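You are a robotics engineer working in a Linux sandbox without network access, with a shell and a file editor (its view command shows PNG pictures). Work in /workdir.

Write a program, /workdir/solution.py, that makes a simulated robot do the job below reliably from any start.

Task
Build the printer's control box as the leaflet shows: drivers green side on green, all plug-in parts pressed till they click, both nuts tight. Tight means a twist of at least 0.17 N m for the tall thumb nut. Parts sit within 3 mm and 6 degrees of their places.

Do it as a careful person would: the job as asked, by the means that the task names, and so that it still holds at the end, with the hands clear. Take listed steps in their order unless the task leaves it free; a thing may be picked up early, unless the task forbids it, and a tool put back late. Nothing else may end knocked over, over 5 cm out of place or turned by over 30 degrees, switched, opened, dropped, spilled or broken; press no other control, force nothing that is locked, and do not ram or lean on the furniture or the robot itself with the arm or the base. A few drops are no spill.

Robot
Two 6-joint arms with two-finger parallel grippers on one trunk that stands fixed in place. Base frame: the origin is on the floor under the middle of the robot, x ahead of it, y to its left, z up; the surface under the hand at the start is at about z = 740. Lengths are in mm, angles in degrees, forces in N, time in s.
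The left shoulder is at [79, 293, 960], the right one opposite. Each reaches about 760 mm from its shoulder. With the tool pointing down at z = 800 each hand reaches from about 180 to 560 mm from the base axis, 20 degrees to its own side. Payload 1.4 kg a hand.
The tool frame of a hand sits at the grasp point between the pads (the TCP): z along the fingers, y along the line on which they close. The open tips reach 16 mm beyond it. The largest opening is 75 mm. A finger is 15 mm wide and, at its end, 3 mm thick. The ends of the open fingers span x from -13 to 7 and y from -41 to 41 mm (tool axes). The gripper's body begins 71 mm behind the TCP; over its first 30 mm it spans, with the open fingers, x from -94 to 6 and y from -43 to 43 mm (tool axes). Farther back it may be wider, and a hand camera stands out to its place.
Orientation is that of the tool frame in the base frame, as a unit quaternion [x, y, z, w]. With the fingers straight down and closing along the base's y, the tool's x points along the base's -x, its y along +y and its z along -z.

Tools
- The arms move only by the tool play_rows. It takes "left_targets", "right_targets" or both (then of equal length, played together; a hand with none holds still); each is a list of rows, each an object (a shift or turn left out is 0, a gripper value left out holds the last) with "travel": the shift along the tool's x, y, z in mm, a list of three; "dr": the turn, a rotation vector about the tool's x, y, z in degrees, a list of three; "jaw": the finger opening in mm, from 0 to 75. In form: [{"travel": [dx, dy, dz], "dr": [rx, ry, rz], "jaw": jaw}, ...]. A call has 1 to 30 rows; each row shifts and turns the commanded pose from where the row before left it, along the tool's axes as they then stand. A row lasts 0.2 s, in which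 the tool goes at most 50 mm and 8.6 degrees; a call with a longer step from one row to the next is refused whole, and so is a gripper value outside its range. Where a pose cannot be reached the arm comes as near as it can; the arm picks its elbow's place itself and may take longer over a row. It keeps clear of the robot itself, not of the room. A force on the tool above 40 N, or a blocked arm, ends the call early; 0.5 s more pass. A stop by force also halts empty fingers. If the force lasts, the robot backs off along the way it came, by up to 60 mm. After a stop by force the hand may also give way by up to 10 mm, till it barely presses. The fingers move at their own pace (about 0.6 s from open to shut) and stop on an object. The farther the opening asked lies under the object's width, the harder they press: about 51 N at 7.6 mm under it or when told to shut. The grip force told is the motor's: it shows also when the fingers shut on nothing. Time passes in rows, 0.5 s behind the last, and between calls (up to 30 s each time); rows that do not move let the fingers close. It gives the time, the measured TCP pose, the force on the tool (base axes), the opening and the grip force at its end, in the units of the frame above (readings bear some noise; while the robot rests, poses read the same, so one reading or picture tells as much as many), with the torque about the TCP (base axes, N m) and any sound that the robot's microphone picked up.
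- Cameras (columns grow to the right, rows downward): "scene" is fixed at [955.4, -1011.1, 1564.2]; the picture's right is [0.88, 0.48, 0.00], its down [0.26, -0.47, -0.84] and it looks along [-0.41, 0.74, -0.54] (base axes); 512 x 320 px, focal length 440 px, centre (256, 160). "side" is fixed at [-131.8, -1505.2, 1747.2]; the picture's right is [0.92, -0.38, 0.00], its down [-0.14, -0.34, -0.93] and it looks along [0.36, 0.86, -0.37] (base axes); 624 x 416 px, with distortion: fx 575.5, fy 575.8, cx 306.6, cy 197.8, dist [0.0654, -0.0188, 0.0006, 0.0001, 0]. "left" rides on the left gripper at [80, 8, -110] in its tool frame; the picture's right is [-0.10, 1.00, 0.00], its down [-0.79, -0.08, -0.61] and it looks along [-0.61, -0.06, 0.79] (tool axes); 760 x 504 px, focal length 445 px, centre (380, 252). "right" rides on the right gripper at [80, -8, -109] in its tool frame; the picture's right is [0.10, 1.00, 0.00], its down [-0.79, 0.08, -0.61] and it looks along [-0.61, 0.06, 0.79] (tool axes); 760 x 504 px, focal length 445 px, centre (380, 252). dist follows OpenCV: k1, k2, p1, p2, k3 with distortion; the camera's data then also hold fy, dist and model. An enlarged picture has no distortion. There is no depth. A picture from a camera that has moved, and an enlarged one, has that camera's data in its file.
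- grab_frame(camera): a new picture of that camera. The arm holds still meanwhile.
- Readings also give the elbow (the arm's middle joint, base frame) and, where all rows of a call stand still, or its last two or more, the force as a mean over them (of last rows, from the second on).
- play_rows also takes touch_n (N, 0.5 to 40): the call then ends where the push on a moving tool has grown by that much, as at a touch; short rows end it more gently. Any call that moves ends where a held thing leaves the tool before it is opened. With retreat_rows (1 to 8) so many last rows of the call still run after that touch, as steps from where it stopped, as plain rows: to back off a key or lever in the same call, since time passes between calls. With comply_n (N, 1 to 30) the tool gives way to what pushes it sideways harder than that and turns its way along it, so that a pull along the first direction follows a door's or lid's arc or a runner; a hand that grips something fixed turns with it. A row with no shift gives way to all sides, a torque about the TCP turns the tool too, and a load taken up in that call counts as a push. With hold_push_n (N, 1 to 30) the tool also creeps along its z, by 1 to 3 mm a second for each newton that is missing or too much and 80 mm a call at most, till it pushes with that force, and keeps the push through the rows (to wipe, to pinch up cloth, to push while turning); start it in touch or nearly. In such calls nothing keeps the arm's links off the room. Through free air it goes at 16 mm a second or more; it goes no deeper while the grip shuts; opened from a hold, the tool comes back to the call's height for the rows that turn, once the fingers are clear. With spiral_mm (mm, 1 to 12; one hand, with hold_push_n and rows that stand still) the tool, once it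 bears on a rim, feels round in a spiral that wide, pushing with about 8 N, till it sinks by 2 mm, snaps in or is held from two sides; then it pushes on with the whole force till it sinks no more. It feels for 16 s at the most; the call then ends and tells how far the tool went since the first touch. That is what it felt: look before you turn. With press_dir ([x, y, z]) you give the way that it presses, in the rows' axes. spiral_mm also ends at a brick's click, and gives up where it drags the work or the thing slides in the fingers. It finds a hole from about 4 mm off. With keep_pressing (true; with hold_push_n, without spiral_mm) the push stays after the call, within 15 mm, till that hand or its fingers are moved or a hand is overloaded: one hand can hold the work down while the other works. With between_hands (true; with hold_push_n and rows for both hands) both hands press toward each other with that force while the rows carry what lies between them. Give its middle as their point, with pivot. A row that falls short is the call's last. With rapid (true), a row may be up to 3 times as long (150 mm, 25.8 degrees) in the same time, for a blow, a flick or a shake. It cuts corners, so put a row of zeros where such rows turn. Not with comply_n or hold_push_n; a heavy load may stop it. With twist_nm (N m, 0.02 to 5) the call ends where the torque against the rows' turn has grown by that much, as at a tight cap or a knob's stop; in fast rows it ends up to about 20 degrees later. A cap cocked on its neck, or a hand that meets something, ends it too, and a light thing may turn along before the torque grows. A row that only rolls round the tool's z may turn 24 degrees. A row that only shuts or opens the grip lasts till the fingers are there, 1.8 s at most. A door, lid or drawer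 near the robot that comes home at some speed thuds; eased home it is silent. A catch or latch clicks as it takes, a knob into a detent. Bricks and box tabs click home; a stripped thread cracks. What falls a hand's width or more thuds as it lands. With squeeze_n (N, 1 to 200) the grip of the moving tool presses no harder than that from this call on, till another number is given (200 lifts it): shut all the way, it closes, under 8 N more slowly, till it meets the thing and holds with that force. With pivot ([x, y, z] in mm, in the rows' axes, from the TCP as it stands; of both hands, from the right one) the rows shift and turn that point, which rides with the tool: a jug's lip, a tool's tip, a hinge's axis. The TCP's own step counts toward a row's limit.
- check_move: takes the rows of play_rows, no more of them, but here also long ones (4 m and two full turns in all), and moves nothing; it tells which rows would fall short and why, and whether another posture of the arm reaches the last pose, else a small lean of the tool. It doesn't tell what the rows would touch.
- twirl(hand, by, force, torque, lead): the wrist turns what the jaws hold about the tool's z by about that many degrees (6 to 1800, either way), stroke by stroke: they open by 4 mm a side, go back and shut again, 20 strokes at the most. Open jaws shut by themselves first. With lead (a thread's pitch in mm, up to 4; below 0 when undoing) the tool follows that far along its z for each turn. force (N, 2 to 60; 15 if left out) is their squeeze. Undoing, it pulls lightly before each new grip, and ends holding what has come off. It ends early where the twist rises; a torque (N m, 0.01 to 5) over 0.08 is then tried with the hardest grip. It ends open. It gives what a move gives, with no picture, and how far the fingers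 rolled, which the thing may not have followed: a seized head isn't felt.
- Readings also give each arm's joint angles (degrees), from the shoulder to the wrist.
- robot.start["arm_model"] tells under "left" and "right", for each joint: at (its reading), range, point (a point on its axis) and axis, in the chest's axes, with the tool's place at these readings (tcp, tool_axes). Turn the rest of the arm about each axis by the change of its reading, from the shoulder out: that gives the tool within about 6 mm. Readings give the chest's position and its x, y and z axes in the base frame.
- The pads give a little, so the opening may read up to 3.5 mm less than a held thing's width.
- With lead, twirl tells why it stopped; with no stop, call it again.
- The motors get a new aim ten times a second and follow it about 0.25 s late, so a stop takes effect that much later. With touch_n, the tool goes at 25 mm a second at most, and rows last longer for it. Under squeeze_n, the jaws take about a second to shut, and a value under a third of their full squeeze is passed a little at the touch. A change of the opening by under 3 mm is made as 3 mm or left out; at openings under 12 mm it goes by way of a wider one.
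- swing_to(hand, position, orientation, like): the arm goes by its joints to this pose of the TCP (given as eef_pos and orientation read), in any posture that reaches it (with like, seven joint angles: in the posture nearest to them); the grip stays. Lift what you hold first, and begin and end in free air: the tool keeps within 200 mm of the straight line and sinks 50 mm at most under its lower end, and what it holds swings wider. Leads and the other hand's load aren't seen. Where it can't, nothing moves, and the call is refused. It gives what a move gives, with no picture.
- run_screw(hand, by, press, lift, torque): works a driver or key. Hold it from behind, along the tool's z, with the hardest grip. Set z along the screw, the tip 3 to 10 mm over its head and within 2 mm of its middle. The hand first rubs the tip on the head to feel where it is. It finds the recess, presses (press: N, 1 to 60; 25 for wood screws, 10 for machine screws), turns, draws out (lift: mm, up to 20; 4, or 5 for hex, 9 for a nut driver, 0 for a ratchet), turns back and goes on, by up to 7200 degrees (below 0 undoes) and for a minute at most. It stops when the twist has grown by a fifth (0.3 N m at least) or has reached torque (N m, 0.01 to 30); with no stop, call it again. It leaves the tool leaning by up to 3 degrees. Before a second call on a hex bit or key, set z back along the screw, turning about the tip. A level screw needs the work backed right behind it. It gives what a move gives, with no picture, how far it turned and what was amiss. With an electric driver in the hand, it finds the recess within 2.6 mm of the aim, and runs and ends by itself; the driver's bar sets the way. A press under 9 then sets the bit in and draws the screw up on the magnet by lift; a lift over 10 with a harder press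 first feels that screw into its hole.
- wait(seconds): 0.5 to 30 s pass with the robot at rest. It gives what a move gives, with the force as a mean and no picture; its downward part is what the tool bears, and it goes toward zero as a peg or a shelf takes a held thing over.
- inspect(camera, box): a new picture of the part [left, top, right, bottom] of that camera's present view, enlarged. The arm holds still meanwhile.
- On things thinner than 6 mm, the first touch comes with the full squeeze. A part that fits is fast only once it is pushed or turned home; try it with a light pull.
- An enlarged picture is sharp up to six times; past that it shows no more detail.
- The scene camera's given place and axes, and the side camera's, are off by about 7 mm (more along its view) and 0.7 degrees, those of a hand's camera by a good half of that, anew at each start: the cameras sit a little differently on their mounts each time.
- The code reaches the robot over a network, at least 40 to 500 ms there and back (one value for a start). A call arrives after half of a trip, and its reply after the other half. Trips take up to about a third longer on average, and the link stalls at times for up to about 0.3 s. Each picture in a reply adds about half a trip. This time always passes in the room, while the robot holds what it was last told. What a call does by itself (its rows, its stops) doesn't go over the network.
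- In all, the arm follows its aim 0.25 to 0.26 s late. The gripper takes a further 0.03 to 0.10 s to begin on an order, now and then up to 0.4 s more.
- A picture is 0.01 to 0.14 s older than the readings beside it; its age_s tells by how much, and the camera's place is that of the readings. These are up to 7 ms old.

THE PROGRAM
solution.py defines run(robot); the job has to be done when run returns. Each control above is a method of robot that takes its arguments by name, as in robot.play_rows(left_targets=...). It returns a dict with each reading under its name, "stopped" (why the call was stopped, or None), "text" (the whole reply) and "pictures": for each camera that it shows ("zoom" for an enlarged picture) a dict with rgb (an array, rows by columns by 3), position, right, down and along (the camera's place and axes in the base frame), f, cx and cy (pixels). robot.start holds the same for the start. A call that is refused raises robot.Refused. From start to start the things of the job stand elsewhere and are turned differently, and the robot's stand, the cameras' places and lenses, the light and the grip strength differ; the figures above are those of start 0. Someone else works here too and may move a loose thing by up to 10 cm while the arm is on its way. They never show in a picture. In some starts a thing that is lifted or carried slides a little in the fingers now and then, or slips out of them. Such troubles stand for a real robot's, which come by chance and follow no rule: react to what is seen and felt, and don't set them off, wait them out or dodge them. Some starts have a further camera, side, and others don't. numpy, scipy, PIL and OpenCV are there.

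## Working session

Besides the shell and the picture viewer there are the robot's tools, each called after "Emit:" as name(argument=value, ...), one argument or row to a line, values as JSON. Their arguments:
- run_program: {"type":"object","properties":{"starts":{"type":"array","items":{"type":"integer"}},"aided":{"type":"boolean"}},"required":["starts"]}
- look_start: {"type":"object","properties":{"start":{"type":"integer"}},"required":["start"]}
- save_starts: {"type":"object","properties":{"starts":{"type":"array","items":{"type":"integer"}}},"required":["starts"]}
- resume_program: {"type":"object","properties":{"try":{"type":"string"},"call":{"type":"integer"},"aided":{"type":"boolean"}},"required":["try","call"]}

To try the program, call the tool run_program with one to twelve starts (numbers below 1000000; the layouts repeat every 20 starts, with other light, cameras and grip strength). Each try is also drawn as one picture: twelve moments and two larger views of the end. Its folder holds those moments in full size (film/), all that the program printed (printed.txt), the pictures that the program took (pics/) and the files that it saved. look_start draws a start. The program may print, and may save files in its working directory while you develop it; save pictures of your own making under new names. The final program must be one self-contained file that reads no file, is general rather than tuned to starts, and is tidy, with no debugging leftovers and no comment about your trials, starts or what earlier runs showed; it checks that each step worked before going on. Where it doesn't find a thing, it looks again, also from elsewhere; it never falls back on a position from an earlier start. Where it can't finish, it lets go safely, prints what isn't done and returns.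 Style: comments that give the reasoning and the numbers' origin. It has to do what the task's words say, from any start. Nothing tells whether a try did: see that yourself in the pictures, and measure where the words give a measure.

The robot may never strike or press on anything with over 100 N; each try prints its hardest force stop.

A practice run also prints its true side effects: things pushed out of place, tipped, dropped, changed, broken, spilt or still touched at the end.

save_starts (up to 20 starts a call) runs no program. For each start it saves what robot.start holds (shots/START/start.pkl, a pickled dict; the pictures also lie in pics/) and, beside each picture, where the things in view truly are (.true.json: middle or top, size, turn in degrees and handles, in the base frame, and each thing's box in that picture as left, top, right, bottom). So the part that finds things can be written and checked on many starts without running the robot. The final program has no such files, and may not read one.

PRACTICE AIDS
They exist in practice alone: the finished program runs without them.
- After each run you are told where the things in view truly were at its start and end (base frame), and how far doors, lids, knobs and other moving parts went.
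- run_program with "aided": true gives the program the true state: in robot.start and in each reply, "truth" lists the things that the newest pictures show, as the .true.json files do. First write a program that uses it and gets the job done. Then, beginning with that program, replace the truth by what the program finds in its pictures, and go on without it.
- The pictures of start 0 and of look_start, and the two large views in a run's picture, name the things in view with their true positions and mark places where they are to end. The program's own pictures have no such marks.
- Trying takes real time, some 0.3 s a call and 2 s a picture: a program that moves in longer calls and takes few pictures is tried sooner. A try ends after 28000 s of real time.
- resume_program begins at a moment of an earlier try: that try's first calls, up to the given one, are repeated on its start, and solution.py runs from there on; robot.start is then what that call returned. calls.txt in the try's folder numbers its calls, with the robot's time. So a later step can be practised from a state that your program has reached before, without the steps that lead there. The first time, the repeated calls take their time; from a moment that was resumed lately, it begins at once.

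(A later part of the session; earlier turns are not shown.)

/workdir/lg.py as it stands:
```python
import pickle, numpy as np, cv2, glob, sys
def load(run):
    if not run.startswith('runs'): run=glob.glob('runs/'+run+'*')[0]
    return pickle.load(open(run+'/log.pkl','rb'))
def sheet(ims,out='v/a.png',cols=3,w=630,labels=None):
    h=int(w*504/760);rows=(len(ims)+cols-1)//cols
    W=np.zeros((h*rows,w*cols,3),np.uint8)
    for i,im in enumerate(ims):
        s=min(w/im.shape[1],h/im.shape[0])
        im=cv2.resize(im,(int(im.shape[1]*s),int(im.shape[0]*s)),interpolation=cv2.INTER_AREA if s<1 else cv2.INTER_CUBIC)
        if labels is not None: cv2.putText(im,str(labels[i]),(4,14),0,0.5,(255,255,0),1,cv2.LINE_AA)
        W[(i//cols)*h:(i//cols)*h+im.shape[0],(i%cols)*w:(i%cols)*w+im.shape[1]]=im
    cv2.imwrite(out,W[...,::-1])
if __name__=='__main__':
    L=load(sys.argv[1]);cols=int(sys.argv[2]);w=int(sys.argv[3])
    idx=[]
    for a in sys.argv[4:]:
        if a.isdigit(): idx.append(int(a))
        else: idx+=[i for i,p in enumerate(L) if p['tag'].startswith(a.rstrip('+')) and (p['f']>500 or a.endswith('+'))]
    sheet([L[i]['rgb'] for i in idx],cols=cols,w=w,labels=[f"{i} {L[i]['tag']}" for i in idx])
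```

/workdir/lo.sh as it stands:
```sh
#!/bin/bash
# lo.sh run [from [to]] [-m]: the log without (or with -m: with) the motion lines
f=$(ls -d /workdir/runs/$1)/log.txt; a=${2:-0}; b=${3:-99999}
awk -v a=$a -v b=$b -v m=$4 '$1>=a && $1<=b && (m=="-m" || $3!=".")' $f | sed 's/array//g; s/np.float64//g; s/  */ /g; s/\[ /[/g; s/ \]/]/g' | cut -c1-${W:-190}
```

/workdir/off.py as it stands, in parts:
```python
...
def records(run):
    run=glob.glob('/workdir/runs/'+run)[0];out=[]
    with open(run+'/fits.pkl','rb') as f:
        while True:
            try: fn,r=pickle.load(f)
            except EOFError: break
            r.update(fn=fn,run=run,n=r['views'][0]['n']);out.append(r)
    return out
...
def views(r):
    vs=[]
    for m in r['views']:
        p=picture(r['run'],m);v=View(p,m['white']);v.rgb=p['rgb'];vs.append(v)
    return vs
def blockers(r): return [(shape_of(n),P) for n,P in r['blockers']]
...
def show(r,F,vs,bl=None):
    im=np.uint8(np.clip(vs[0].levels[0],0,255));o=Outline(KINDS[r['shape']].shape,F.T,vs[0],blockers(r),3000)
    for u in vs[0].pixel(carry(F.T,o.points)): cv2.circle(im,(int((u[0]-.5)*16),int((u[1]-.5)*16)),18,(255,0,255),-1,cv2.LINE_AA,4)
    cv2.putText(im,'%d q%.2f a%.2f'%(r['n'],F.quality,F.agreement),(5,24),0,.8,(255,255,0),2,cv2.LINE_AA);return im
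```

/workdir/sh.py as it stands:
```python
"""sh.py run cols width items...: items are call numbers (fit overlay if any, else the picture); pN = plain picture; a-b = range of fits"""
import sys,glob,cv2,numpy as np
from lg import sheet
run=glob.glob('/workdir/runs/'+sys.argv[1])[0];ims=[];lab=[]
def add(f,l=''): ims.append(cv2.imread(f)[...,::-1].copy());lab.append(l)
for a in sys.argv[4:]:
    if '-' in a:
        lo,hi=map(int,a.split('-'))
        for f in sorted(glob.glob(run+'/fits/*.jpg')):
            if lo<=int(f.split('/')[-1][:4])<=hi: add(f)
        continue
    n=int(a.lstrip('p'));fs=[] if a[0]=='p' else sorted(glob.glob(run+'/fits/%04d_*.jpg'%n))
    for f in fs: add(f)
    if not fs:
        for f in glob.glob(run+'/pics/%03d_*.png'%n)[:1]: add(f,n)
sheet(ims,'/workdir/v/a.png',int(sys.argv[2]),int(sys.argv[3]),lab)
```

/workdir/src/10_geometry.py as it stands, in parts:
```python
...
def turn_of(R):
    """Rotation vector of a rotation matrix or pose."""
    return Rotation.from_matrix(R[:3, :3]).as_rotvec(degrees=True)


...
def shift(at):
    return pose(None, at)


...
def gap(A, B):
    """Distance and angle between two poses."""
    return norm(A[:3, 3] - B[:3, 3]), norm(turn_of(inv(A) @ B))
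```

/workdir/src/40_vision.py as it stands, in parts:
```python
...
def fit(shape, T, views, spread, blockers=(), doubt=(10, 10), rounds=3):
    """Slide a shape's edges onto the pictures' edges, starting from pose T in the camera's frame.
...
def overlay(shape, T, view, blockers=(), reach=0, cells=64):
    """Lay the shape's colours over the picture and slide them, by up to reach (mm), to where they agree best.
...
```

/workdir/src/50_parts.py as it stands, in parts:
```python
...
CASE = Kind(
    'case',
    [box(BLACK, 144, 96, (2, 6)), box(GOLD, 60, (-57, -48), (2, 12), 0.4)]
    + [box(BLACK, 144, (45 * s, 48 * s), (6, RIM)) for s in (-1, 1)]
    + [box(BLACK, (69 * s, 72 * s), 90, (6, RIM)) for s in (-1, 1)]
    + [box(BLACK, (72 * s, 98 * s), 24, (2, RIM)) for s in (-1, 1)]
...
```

```bash
cd /workdir; W=200 ./lo.sh 010_start0 78 156 -m | sed 's/head pan.*//' ; python sh.py 010_start0 3 560 83-156
```

```text
 78 170 . r 5 d [-30.2 27.1 -14.] at [284.2 -417.4 982.6] F [-1.1 0.5 0.1] w 75.0 
 80 170 identify r motor driver OK [450.6 -315.7 751.4] q0.40 a0.76 n716 low 7 vs truth [-2.5 1. 1.] yaw 60/61 tilt 180/180
 81 170 identify r motor driver BAD [411.7 -344.8 751.4] q0.27 a0.75 n687 low 4 vs truth [-1.3 1.6 -0.2] yaw -2/-7 tilt 171/180
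 82 170 identify r motor driver OK [397.8 -345.7 751.4] q0.42 a0.77 n689 low 6 vs truth [-1.8 1.5 0.6] yaw -8/-7 tilt 180/180
 82 170 == checkpoint 82 surveyed
 82 170 stage 98.58666227336434 4.19535013836053 4.156942483975931 left [390. 53.1 738.5] -105.19768098654178
 83 181 . r 5 d [31.2 -26.7 14.3] at [252.7 -442.7 966.2] F [0.3 -0.8 0.6] w 75.0 
 84 186 . l 23 d [-81.2 -371.3 185.8] at [559.6 151.6 805.4] F [0.1 0.5 1.4] w 75.0 
 85 188 . l 1 d [0 0 0] [32.0] at [560.4 151.6 805.5] F [-2.3 -0.1 0.] w 31.8 
 86 189 . l 2 d [-0.6 -1.7 3.3] at [563.5 151.4 802.2] F [-2.3 0.2 -0.5] w 31.8 
 87 190 . l 2 d [0.1 1.5 0.2] at [563.2 151.6 801.] F [-2. -0.8 0.] w 31.8 
 88 190 measure l case OK q0.32 a0.41 n548 moved(tool) [-12. 4.6 -0.4] [2.8 5.7 1.3] vs truth [-4.7 14.9 -2.7] yaw -91/-90 tilt 6/0
 89 192 . l 3 d [-15.2 4.6 30.2] at [555.6 159.1 764.3] F [1.7 -0.3 -0.1] w 31.8 
 90 193 . l 2 d [1.1 -2.7 -3.6] at [558.1 159.3 766.7] F [0.9 -0.5 -1.2] w 31.8 
 91 193 measure l case BAD q0.27 a0.35 n501 moved(tool) [1.9 -3. 3.2] [1.5 1.3 0.4] vs truth [-1.6 12. -4.8] yaw -91/-90 tilt 8/0
 92 194 . l 2 d [0.9 -1.3 13.8] at [560.8 154.8 757.9] F [-1.8 1.2 0.] w 31.8 
 93 195 . l 2 d [-0.2 1.5 4.] at [560.5 152.4 755.6] F [-2.5 0.7 0.3] w 31.8 
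 94 195 measure l case BAD q0.27 a0.34 n511 moved(tool) [4.4 -0.9 3.9] [1. 1.7 0.6] vs truth [-3.8 9.4 -4.7] yaw -91/-90 tilt 8/0
 95 197 . l 2 d [-1.7 0.9 6.1] at [559.9 151.9 753.1] F [0.5 2.8 5.8] w 31.8 
 96 198 . l 2 d [-1.4 0.3 3.5] at [559.5 152. 752.4] F [0.9 4.2 10.9] w 31.8 
 97 199 . l 2 d [-1.1 -0.1 2.9] at [559.6 151.6 751.5] F [0.9 5.7 13.7] w 31.8 
 98 200 . l 2 d [-1.1 -0.3 5.9] at [559. 151.3 750.2] F [-0.7 10.8 20.1] w 31.8 
 99 201 . l 2 d [-1. -0.9 4.6] at [558.8 150.9 749.3] F [-3.2 11.1 22.9] w 32.0 
 100 202 . l 1 d [0 0 0] [0.0] at [555. 150.9 749.5] F [-3.2 10.7 23.3] w 23.2 
 101 206 . l 16 d [38. 142.1 3.9] at [446.1 123.3 749.3] F [6.9 0.7 11.5] w 23.2 
 102 207 . l 4 d [-2.1 40.6 -14.2] at [396.8 144.8 756.7] F [1.8 -0.9 5.3] w 23.0 
 103 208 . l 2 d [2.1 -11.8 -5.8] at [396.7 146.6 758.] F [1.2 -1.1 1.2] w 23.0 
 104 209 . l 1 d [0 0 0] [54.0] at [391.1 148.1 758.9] F [0.1 0.1 1.6] w 54.0 
 105 211 . l 5 d [-0.4 3.5 -44.9] at [394.4 159.1 799.7] F [-0.1 -0.7 -0.2] w 54.0 
 106 212 . l 1 d [0 0 0] [75.0] at [394.6 159.4 800.] F [0.7 0. -0.4] w 75.0 
 107 214 . l 9 d [147.6 -10.1 -126.] at [350.8 36.6 945.1] F [-1. 1.5 -0.9] w 75.0 
 108 214 measure l case OK q0.39 a0.57 n605 moved(tool) [15.5 7.2 12.4] [0. -0. 1.2] vs truth [2.2 6.7 -12.5] yaw -106/-106 tilt 0/0
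 108 214 stage 3.938731336146397 0 3.938731336146397 None [373.5 48.4 726.] -106.41669812533013
 108 214 == checkpoint 108 staged
 108 214 pick 2.036672298803353 1.0926048841115077 right [543.5 -184.4 758.4] w20 pad[-0. -12. 9.] a+15
 109 220 . l 18 d [-22.4 398. -7.6] at [245.9 430.1 969.5] F [-1.3 -0.7 -0.2] w 75.0 
 110 226 . r 24 d [-34.3 329.8 176.7] at [548.8 -211.8 819.5] F [-2.4 0.9 0.1] w 75.0 
 111 227 . r 1 d [0 0 0] [28.1] at [548.9 -210.9 819.7] F [-1.6 0. 0.] w 28.5 
 112 228 . r 2 d [-2.6 2.2 1.6] at [550.3 -213.1 817.1] F [0.3 -0.8 0.8] w 28.5 
 113 228 measure r card OK q0.40 a0.60 n658 moved(tool) [-3.7 -1.1 -2.3] [-0.4 -0.3 0.2] vs truth [-1.3 -0.2 -0.] yaw -13/-13 tilt 10/9
 114 230 . r 2 d [-4.3 -1.5 18.3] at [543.2 -211.1 796.4] F [2.9 0.6 0.] w 28.5 
 115 231 . r 2 d [0.8 2.3 -2.7] at [548.7 -212.1 802.1] F [0.8 0.6 0.2] w 28.5 
 116 231 measure r card OK q0.41 a0.59 n665 moved(tool) [0.9 -1. 0.1] [-0. -0.1 -0.2] vs truth [-2. 0.9 0.2] yaw -13/-13 tilt 10/9
 117 233 . r 2 d [-0.8 -3.4 18.7] at [542.5 -208. 781.6] F [-1.7 0. -0.4] w 28.5 
 118 234 . r 2 d [2.1 0.4 -2.6] at [543.1 -207. 783.] F [-0.5 -0.4 -0.2] w 28.5 
 119 234 measure r card OK q0.41 a0.59 n680 moved(tool) [1.3 -0.4 -0.2] [0.1 -0.1 -0.] vs truth [-2. 2.2 0.7] yaw -13/-13 tilt 10/9
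 120 235 . r 2 d [1.9 -0.1 3.4] at [543.3 -204.9 781.6] F [0.8 0.5 -1.4] w 28.5 
 121 236 . r 2 d [0.2 -0. 1.5] at [543.9 -203.4 780.9] F [-0.1 -1.2 -0.1] w 28.5 
 122 237 . r 2 d [-1.2 -0.4 0.5] at [542.4 -203. 779.4] F [2.9 -0.3 0.2] w 28.5 
 123 238 . r 2 d [-0.9 0.9 2.8] at [543.9 -203.6 779.4] F [-2.5 0. 0.6] w 28.5 
 124 239 . r 2 d [-0.7 -0.7 3.1] at [543.5 -203.6 776.8] F [-0.7 -0.4 0.1] w 28.5 
 125 240 . r 1 d [0 0 0] [0.0] at [543.1 -203.5 776.4] F [-1.4 0. 1.3] w 19.0 
 126 242 . r 4 d [5.7 -4.3 -24.] at [543. -202.1 797.9] F [0.5 0.5 -1.5] w 19.0 
 127 243 . r 4 d [17. -13.4 -71.5] at [541.3 -200.8 873.] F [-0.3 0. -0.7] w 19.0 
 128 243 measure r card OK q0.44 a0.59 n672 moved(tool) [-0.6 0.1 0.8] [-0.1 0.3 -0.2] vs truth [-0.9 1.4 0.3] yaw -13/-13 tilt 10/9
 128 243 == checkpoint 128 card held
 129 251 . r 30 d [119.2 24.7 28.8] at [449.7 -79.3 867.5] F [3.4 1.6 0.6] w 19.0 
 130 257 . r 30 d [-96. 76.1 1.2] at [355.9 44.6 854.9] F [-0.4 -0.6 -0.6] w 19.0 
 131 259 . r 4 d [-12.9 -1.7 36.5] at [352.7 50.3 820.6] F [0.2 -0.5 -1.] w 19.0 
 132 260 . r 3 d [-2.2 -0.3 11.7] at [353.7 49.9 807.5] F [-0.3 0.8 -0.3] w 19.0 
 133 260 measure r card OK q0.44 a0.71 n637 moved(tool) [-0.4 -0.1 1.3] [0.5 -3.1 0.2] vs truth [2.7 2.4 1.1] yaw -107/-107 tilt 3/2
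 134 260 measure r case OK q0.26 a0.52 n224 moved(tool) [-2.7 -1.4 -0.9] [-0. -0. -0.2] vs truth [-0.1 8.9 -12.2] yaw -106/-106 tilt 0/0
 135 262 . r 3 d [-8.5 -1.6 16.8] at [351.2 52.8 789.1] F [-0.2 -0.4 0.3] w 19.0 
 136 262 measure r card OK q0.44 a0.73 n635 moved(tool) [0. 0. -0.] [0. -0.2 0.] vs truth [0.9 3.2 1.7] yaw -106/-106 tilt 1/1
 137 262 measure r case BAD q0.22 a0.39 n256 moved(tool) [0. 7.8 -1.] [-0.1 0. -0.2] vs truth [-2.5 1.4 -11.2] yaw -106/-106 tilt 0/0
 138 265 . r 3 d [-3.7 -0.1 9.3] at [351.3 54.2 781.] F [-1.1 -0.6 2.6] w 19.0 
 138 265 20 off [-1.1 0.9 22.1] [0.7 0.1 0.1]
 139 266 . r 2 d [-2.9 1.2 7.3] at [354.9 55.2 778.8] F [-3.7 -1. 9.9] w 19.0 
 139 266 14 off [-3.2 4.4 20.3] [1.7 1.1 -0.7]
 140 267 . r 3 d [-6.5 3.4 8.] at [354.4 55. 776.3] F [-4.8 -3.6 17.1] w 19.2 
 141 267 measure r card OK q0.45 a0.70 n642 moved(tool) [-0.2 -0.2 0.2] [1.6 -1.3 0.3] vs truth [1.5 1.2 -1.4] yaw -107/-106 tilt 2/3
 142 267 measure r case BAD q0.34 a0.38 n343 moved(tool) [1.2 9.9 -2.] [-0.2 -0.2 -0.1] vs truth [-2.6 -0.7 -11.] yaw -106/-106 tilt 0/0
 142 267 10 off [-3. 3.7 17.6] [0.5 2.1 -0.4]
 143 270 . r 3 d [-6.2 2.7 7.9] at [354.6 54.2 771.6] F [-6.4 -3.2 21.] w 20.2 
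 143 270 8 off [-1.9 4.5 13.4] [1.7 0.9 -0.2]
 144 271 . r 2 d [-5.9 1.8 5.1] at [354.9 53.3 769.1] F [-5.4 -1.6 25.4] w 20.5 
 144 271 6 off [-0.8 5.1 10.9] [1.8 -0.2 -0.2]
 145 272 . r 2 d [-6.7 0.9 5.4] at [353.8 51.6 766.2] F [-5.8 0.1 27.3] w 20.5 
 145 272 3 off [1.2 4.5 8.] [1.7 -0.3 -0.1]
 146 273 . r 2 d [-6.2 -1.1 5.6] at [353.4 50.4 763.1] F [-7.2 -2.9 29.4] w 20.5 
 146 273 0 off [2.6 4.4 4.9] [1.6 -0.7 -0.]
 147 274 . r 2 d [-5.8 -2.4 4.6] at [352.9 50.8 761.8] F [-6.9 -5.1 34.2] w 20.5 
 147 274 -2 off [2.4 3.8 3.6] [1.6 -0.9 -0.1]
 148 275 . r 1 d [0 0 0] [28.1] at [352.7 48.8 761.1] F [-5.3 -3.3 32.8] w 28.0 
 149 276 . r 5 d [-1.3 -0.5 -45.] at [321.8 57. 773.5] F [0.9 0. 1.7] w 28.5 
 150 277 . r 1 d [0 0 0] [75.0] at [319. 52.8 774.7] F [-1.1 -1.1 3.3] w 75.0 
 151 280 . r 9 d [99.1 -5.9 -133.] at [401.7 37.4 912.7] F [-1. -2.5 -0.7] w 75.0 
 152 280 measure r card BAD q0.13 a0.45 n694 moved(tool) [-6.5 6.4 -8.8] [0.5 1.6 -0.4] vs truth [-5.1 -21.6 -6.5] yaw -106/-104 tilt 3/11
 153 284 . r 15 d [-0.9 38.7 -3.9] at [363.2 19.7 913.2] F [-0.2 1. 0.] w 75.0 
 154 284 measure r card OK q0.24 a0.51 n626 moved(tool) [6.8 5.6 -12.8] [-1.1 -7.4 -2.1] vs truth [-3.5 -23.4 -2.5] yaw -104/-104 tilt 6/11
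 155 284 measure r case BAD q0.20 a0.44 n376 moved(tool) [-2. -1.1 -2.4] [-0. 0. -0.2] vs truth [3.3 9.6 -9.8] yaw -106/-106 tilt 0/0
 155 284 == checkpoint 155 card placed
 155 284 pick 12.165434950438515 1.835874892485966 right [404.2 -345.5 757.6] w20 pad[0.2 -0. 0.4] a+150
 156 296 . r 17 d [226.3 -265.4 67.3] at [377.1 -345.9 815.5] F [0.3 0.7 0.] w 75.0 
```

View /workdir/v/a.png

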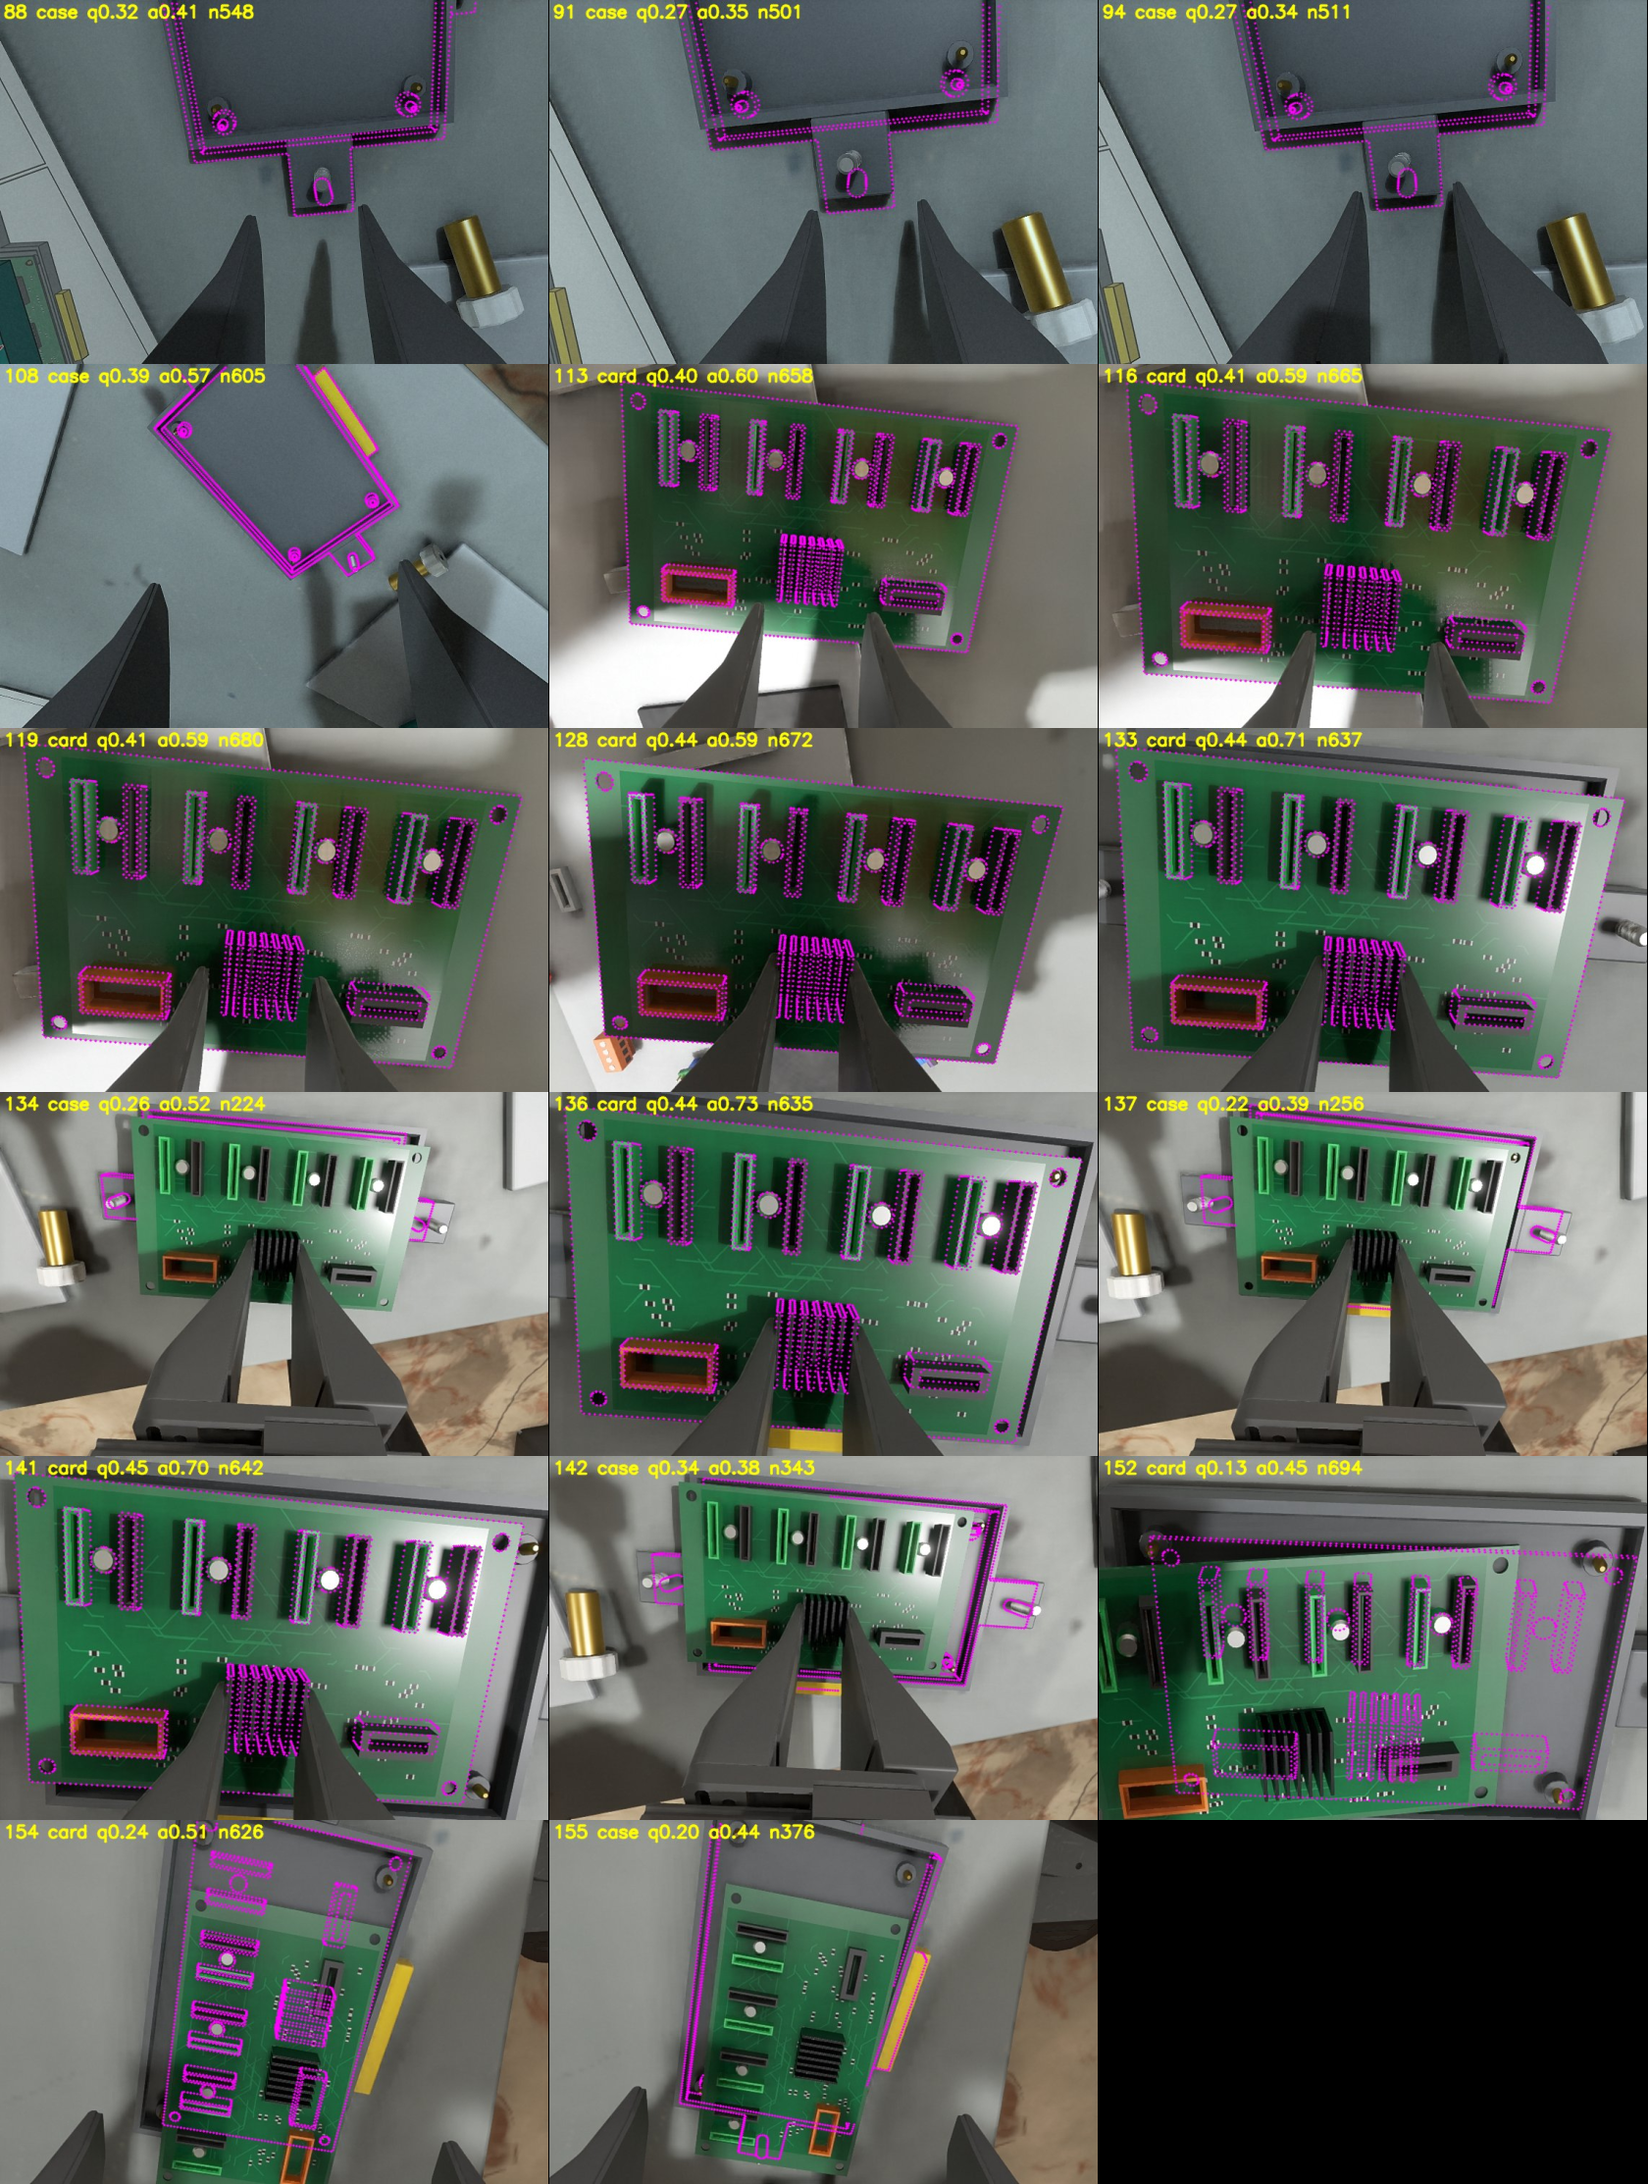

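```bash
cd /workdir; export OMP_NUM_THREADS=1; cat dev.py lg.py | head -60; cat > /tmp/c1.py <<'EOF'
import sys;sys.path.insert(0,'/workdir')
from off import *
import time
from lg import sheet
rs=[r for run in ('010_start0','010_start13') for r in records(run) if r['shape']=='case']
ims=[]
for r in rs:
    vs=views(r);bl=blockers(r)
    if r['fn']=='case': print(r['n'],r['q'],r['a']);continue
    T=r['T'];t=time.time()
    if r['n'] in (91,94) and 'start0' in r['run']: T=prev
    if r['n'] in (108,134,137,142,155) and 'start0' in r['run']: T=T@shift([0,0,12 if r['n']>108 else 0])
    fs=[]
    for x,y in itertools.product(range(-15,16,5),repeat=2):
        F=fit(CASE.shape,T@shift([x,y,0]),vs,4,bl,((6,6,3),(.7,.7,3)));fs.append(F)
    fs.sort(key=lambda F:-F.quality)
    d=[]
    for F in fs:
        if all(gap(F.T,G.T)[0]>1.5 for G,_ in d): d.append([F,1])
        else: [g for g in d if gap(F.T,g[0].T)[0]<=1.5][0][1]+=1
    print(r['n'],'%.1fs'%(time.time()-t),[('%.2f'%F.quality,n,(inv(T)@F.T)[:3,3],turn_of(inv(T)@F.T)) for F,n in d[:3]])
    F=fs[0];F.agreement=overlay(CASE.shape,F.T,vs[0],bl)[1];prev=F.T;ims.append(show(r,F,vs))
sheet(ims,'/workdir/v/a.png',3,560)
EOF
python /tmp/c1.py 2>&1 | sed 's/array//g'
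```

```text
import pickle, glob, time, sys, os
for _f in sorted(glob.glob('/workdir/src/[1-9]*.py')): exec(compile(open(_f).read(),_f,'exec'))
from lg import load, sheet
np.set_printoptions(precision=2,suppress=True,linewidth=170)
def camT(p): 
    u,s,vt=np.linalg.svd(np.c_[p['right'],p['down'],p['along']]);return pose(u@vt,p['position'])
def draw(p,items,im=None,col=(255,0,255),k=1):
    im=p['rgb'].copy() if im is None else im
    if k!=1 and im.shape[0]==p['rgb'].shape[0]: im=cv2.resize(im,None,fx=k,fy=k,interpolation=cv2.INTER_CUBIC)
    v=View(p,(1,1,1))
    for shape,T in items:
        o=Outline(shape,T,v,(),most=5000)
        for u in v.pixel(carry(T,o.points)): cv2.circle(im,(int((u[0]*k-.5)*16),int((u[1]*k-.5)*16)),14,col,-1,cv2.LINE_AA,4)
    return im
def pnp(p,obj,pix):
    K=np.array([[p['f'],0,p['cx']],[0,p['f'],p['cy']],[0,0,1]])
    ok,r,t=cv2.solvePnP(np.float64(obj),np.float64(pix),K,None,flags=cv2.SOLVEPNP_SQPNP)
    r,t=cv2.solvePnPRefineLM(np.float64(obj),np.float64(pix),K,None,r,t)
    return pose(cv2.Rodrigues(r)[0],t.ravel())
def rectify(p,T,z,xr,yr,s):
    xs=np.arange(xr[0],xr[1],1/s)+.5/s;ys=np.arange(yr[1],yr[0],-1/s)-.5/s
    G=np.stack([*np.meshgrid(xs,ys),np.full((len(ys),len(xs)),z)],-1)
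    v=View(p,(1,1,1));uv=v.pixel(carry(T,G))
    return cv2.remap(p['rgb'],np.float32(uv-.5),None,cv2.INTER_CUBIC)
def grid(im,xr,yr,s,step=10):
    im=im.copy()
    for x in range(int(np.ceil(xr[0]/step)*step),int(xr[1])+1,step):
        u=int((x-xr[0])*s);cv2.line(im,(u,0),(u,8),(255,255,0));cv2.putText(im,str(x),(u+2,18),0,.35,(255,255,0))
        for y in range(int(np.ceil(yr[0]/step)*step),int(yr[1])+1,step): cv2.circle(im,(u,int((yr[1]-y)*s)),1,(255,255,0),-1)
    for y in range(int(np.ceil(yr[0]/step)*step),int(yr[1])+1,step): cv2.putText(im,str(y),(2,int((yr[1]-y)*s)+4),0,.35,(255,255,0))
    return im
def save(im,f='v/a.png'): cv2.imwrite(f,im[...,::-1])
import pickle, numpy as np, cv2, glob, sys
def load(run):
    if not run.startswith('runs'): run=glob.glob('runs/'+run+'*')[0]
    return pickle.load(open(run+'/log.pkl','rb'))
def sheet(ims,out='v/a.png',cols=3,w=630,labels=None):
    h=int(w*504/760);rows=(len(ims)+cols-1)//cols
    W=np.zeros((h*rows,w*cols,3),np.uint8)
    for i,im in enumerate(ims):
        s=min(w/im.shape[1],h/im.shape[0])
        im=cv2.resize(im,(int(im.shape[1]*s),int(im.shape[0]*s)),interpolation=cv2.INTER_AREA if s<1 else cv2.INTER_CUBIC)
        if labels is not None: cv2.putText(im,str(labels[i]),(4,14),0,0.5,(255,255,0),1,cv2.LINE_AA)
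        W[(i//cols)*h:(i//cols)*h+im.shape[0],(i%cols)*w:(i%cols)*w+im.shape[1]]=im
    cv2.imwrite(out,W[...,::-1])
if __name__=='__main__':
    L=load(sys.argv[1]);cols=int(sys.argv[2]);w=int(sys.argv[3])
    idx=[]
    for a in sys.argv[4:]:
        if a.isdigit(): idx.append(int(a))
        else: idx+=[i for i,p in enumerate(L) if p['tag'].startswith(a.rstrip('+')) and (p['f']>500 or a.endswith('+'))]
    sheet([L[i]['rgb'] for i in idx],cols=cols,w=w,labels=[f"{i} {L[i]['tag']}" for i in idx])
49 0.026063963912168 0.15184128
50 0.05017969371433934 0.26333308
66 0.46690146512600444 0.7240963
88 9.7s [('0.34', 2, ([-4.75, -3.29, -0.13]), ([-0.08, -0.1 ,  0.47])), ('0.29', 2, ([-4.76, -2.1 , -2.51]), ([ 0.28, -0.02,  1.08])), ('0.26', 1, ([-10.28,  -3.38,  -4.93]), ([ 0.08, -0.33,  0.18]))]
91 10.4s [('0.23', 4, ([ 0.1 , 13.73,  1.12]), ([0.06, 0.01, 0.05])), ('0.22', 3, ([0.11, 5.45, 1.63]), ([-0.09,  0.12, -0.11])), ('0.22', 3, ([-0.09,  5.06,  0.11]), ([ 0.  ,  0.03, -0.09]))]
94 11.6s [('0.21', 2, ([ -5.8 , -15.94,  -1.06]), ([-0.04, -0.08, -0.14])), ('0.21', 3, ([-5.7 , -1.59, -1.3 ]), ([ 0.05, -0.19, -0.19])), ('0.21', 2, ([-5.6 , -2.36,  0.11]), ([ 0.09, -0.1 , -0.48]))]
108 9.8s [('0.38', 2, ([ 12.81, -16.15,  -2.57]), ([-0.14, -0.06, -1.22])), ('0.37', 3, ([  9.39, -15.32,  -7.01]), ([ 0.23, -0.3 , -0.97])), ('0.35', 1, ([  9.3 , -15.82,  -5.15]), ([ 0.02, -0.09, -1.07]))]
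134 6.2s [('0.23', 6, ([ 1.37, -2.59, -0.96]), ([-0.01,  0.02, -0.6 ])), ('0.21', 3, ([15.43, -3.29, -0.05]), ([-0.02, -0.  ,  0.24])), ('0.20', 2, ([-2.74, -2.49, -0.13]), ([ 0.02,  0.03, -0.65]))]
137 7.2s [('0.26', 1, ([ 4.05, -1.08, -1.95]), ([-0.18,  0.16,  0.31])), ('0.25', 5, ([2.88, 0.62, 0.25]), ([-0.3 , -0.05,  0.19])), ('0.23', 7, ([-3.73, -1.09, -1.67]), ([0.05, 0.02, 0.21]))]
142 8.4s [('0.31', 12, ([ 5.95,  1.22, -1.78]), ([-0.09,  0.04,  0.1 ])), ('0.28', 1, ([ 7.71,  0.01, -4.65]), ([-0.12,  0.07,  0.61])), ('0.27', 3, ([4.7 , 2.09, 0.15]), ([0.02, 0.06, 0.08]))]
155 8.4s [('0.23', 1, ([4.34, 2.85, 1.96]), ([-0.13, -0.05,  0.14])), ('0.23', 3, ([4.1 , 2.28, 0.23]), ([-0.11,  0.07, -0.05])), ('0.22', 8, ([1.45, 2.4 , 0.2 ]), ([-0.18, -0.04, -0.35]))]
47 0.4047914900959451 0.6539535
130 9.9s [('0.33', 5, ([ 0.95, -2.44,  1.47]), ([0.06, 0.04, 0.07])), ('0.28', 1, ([ 1.66, -1.57, -0.4 ]), ([ 0.01, -0.06,  0.09])), ('0.24', 1, ([ 1.9 , -4.37, -0.29]), ([-0.05,  0.1 , -2.39]))]
133 8.1s [('0.37', 9, ([ 0.45, -2.51, -0.45]), ([ 0.16,  0.05, -0.04])), ('0.28', 1, ([ 1.48, -2.04, -1.52]), ([ 0.09, -0.11, -0.02])), ('0.23', 1, ([ 3.99, -3.05,  0.37]), ([ 0.05,  0.06, -0.1 ]))]
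138 7.7s [('0.44', 11, ([-0.26,  0.11,  0.14]), ([ 0.08, -0.01, -0.25])), ('0.36', 1, ([-1.37, -1.36,  2.32]), ([ 0. ,  0.1, -0.2])), ('0.27', 2, ([-7.94, -0.21,  0.49]), ([-0.09, -0.04, -0.34]))]
149 12.0s [('0.48', 9, ([2.24, 0.48, 1.1 ]), ([ 0.56, -0.11,  0.11])), ('0.43', 5, ([ 5.37,  3.32, -3.93]), ([ 0.03, -0.06,  0.14])), ('0.35', 1, ([ 5.7 ,  5.71, -3.98]), ([ 0.38, -0.05, -0.44]))]
```

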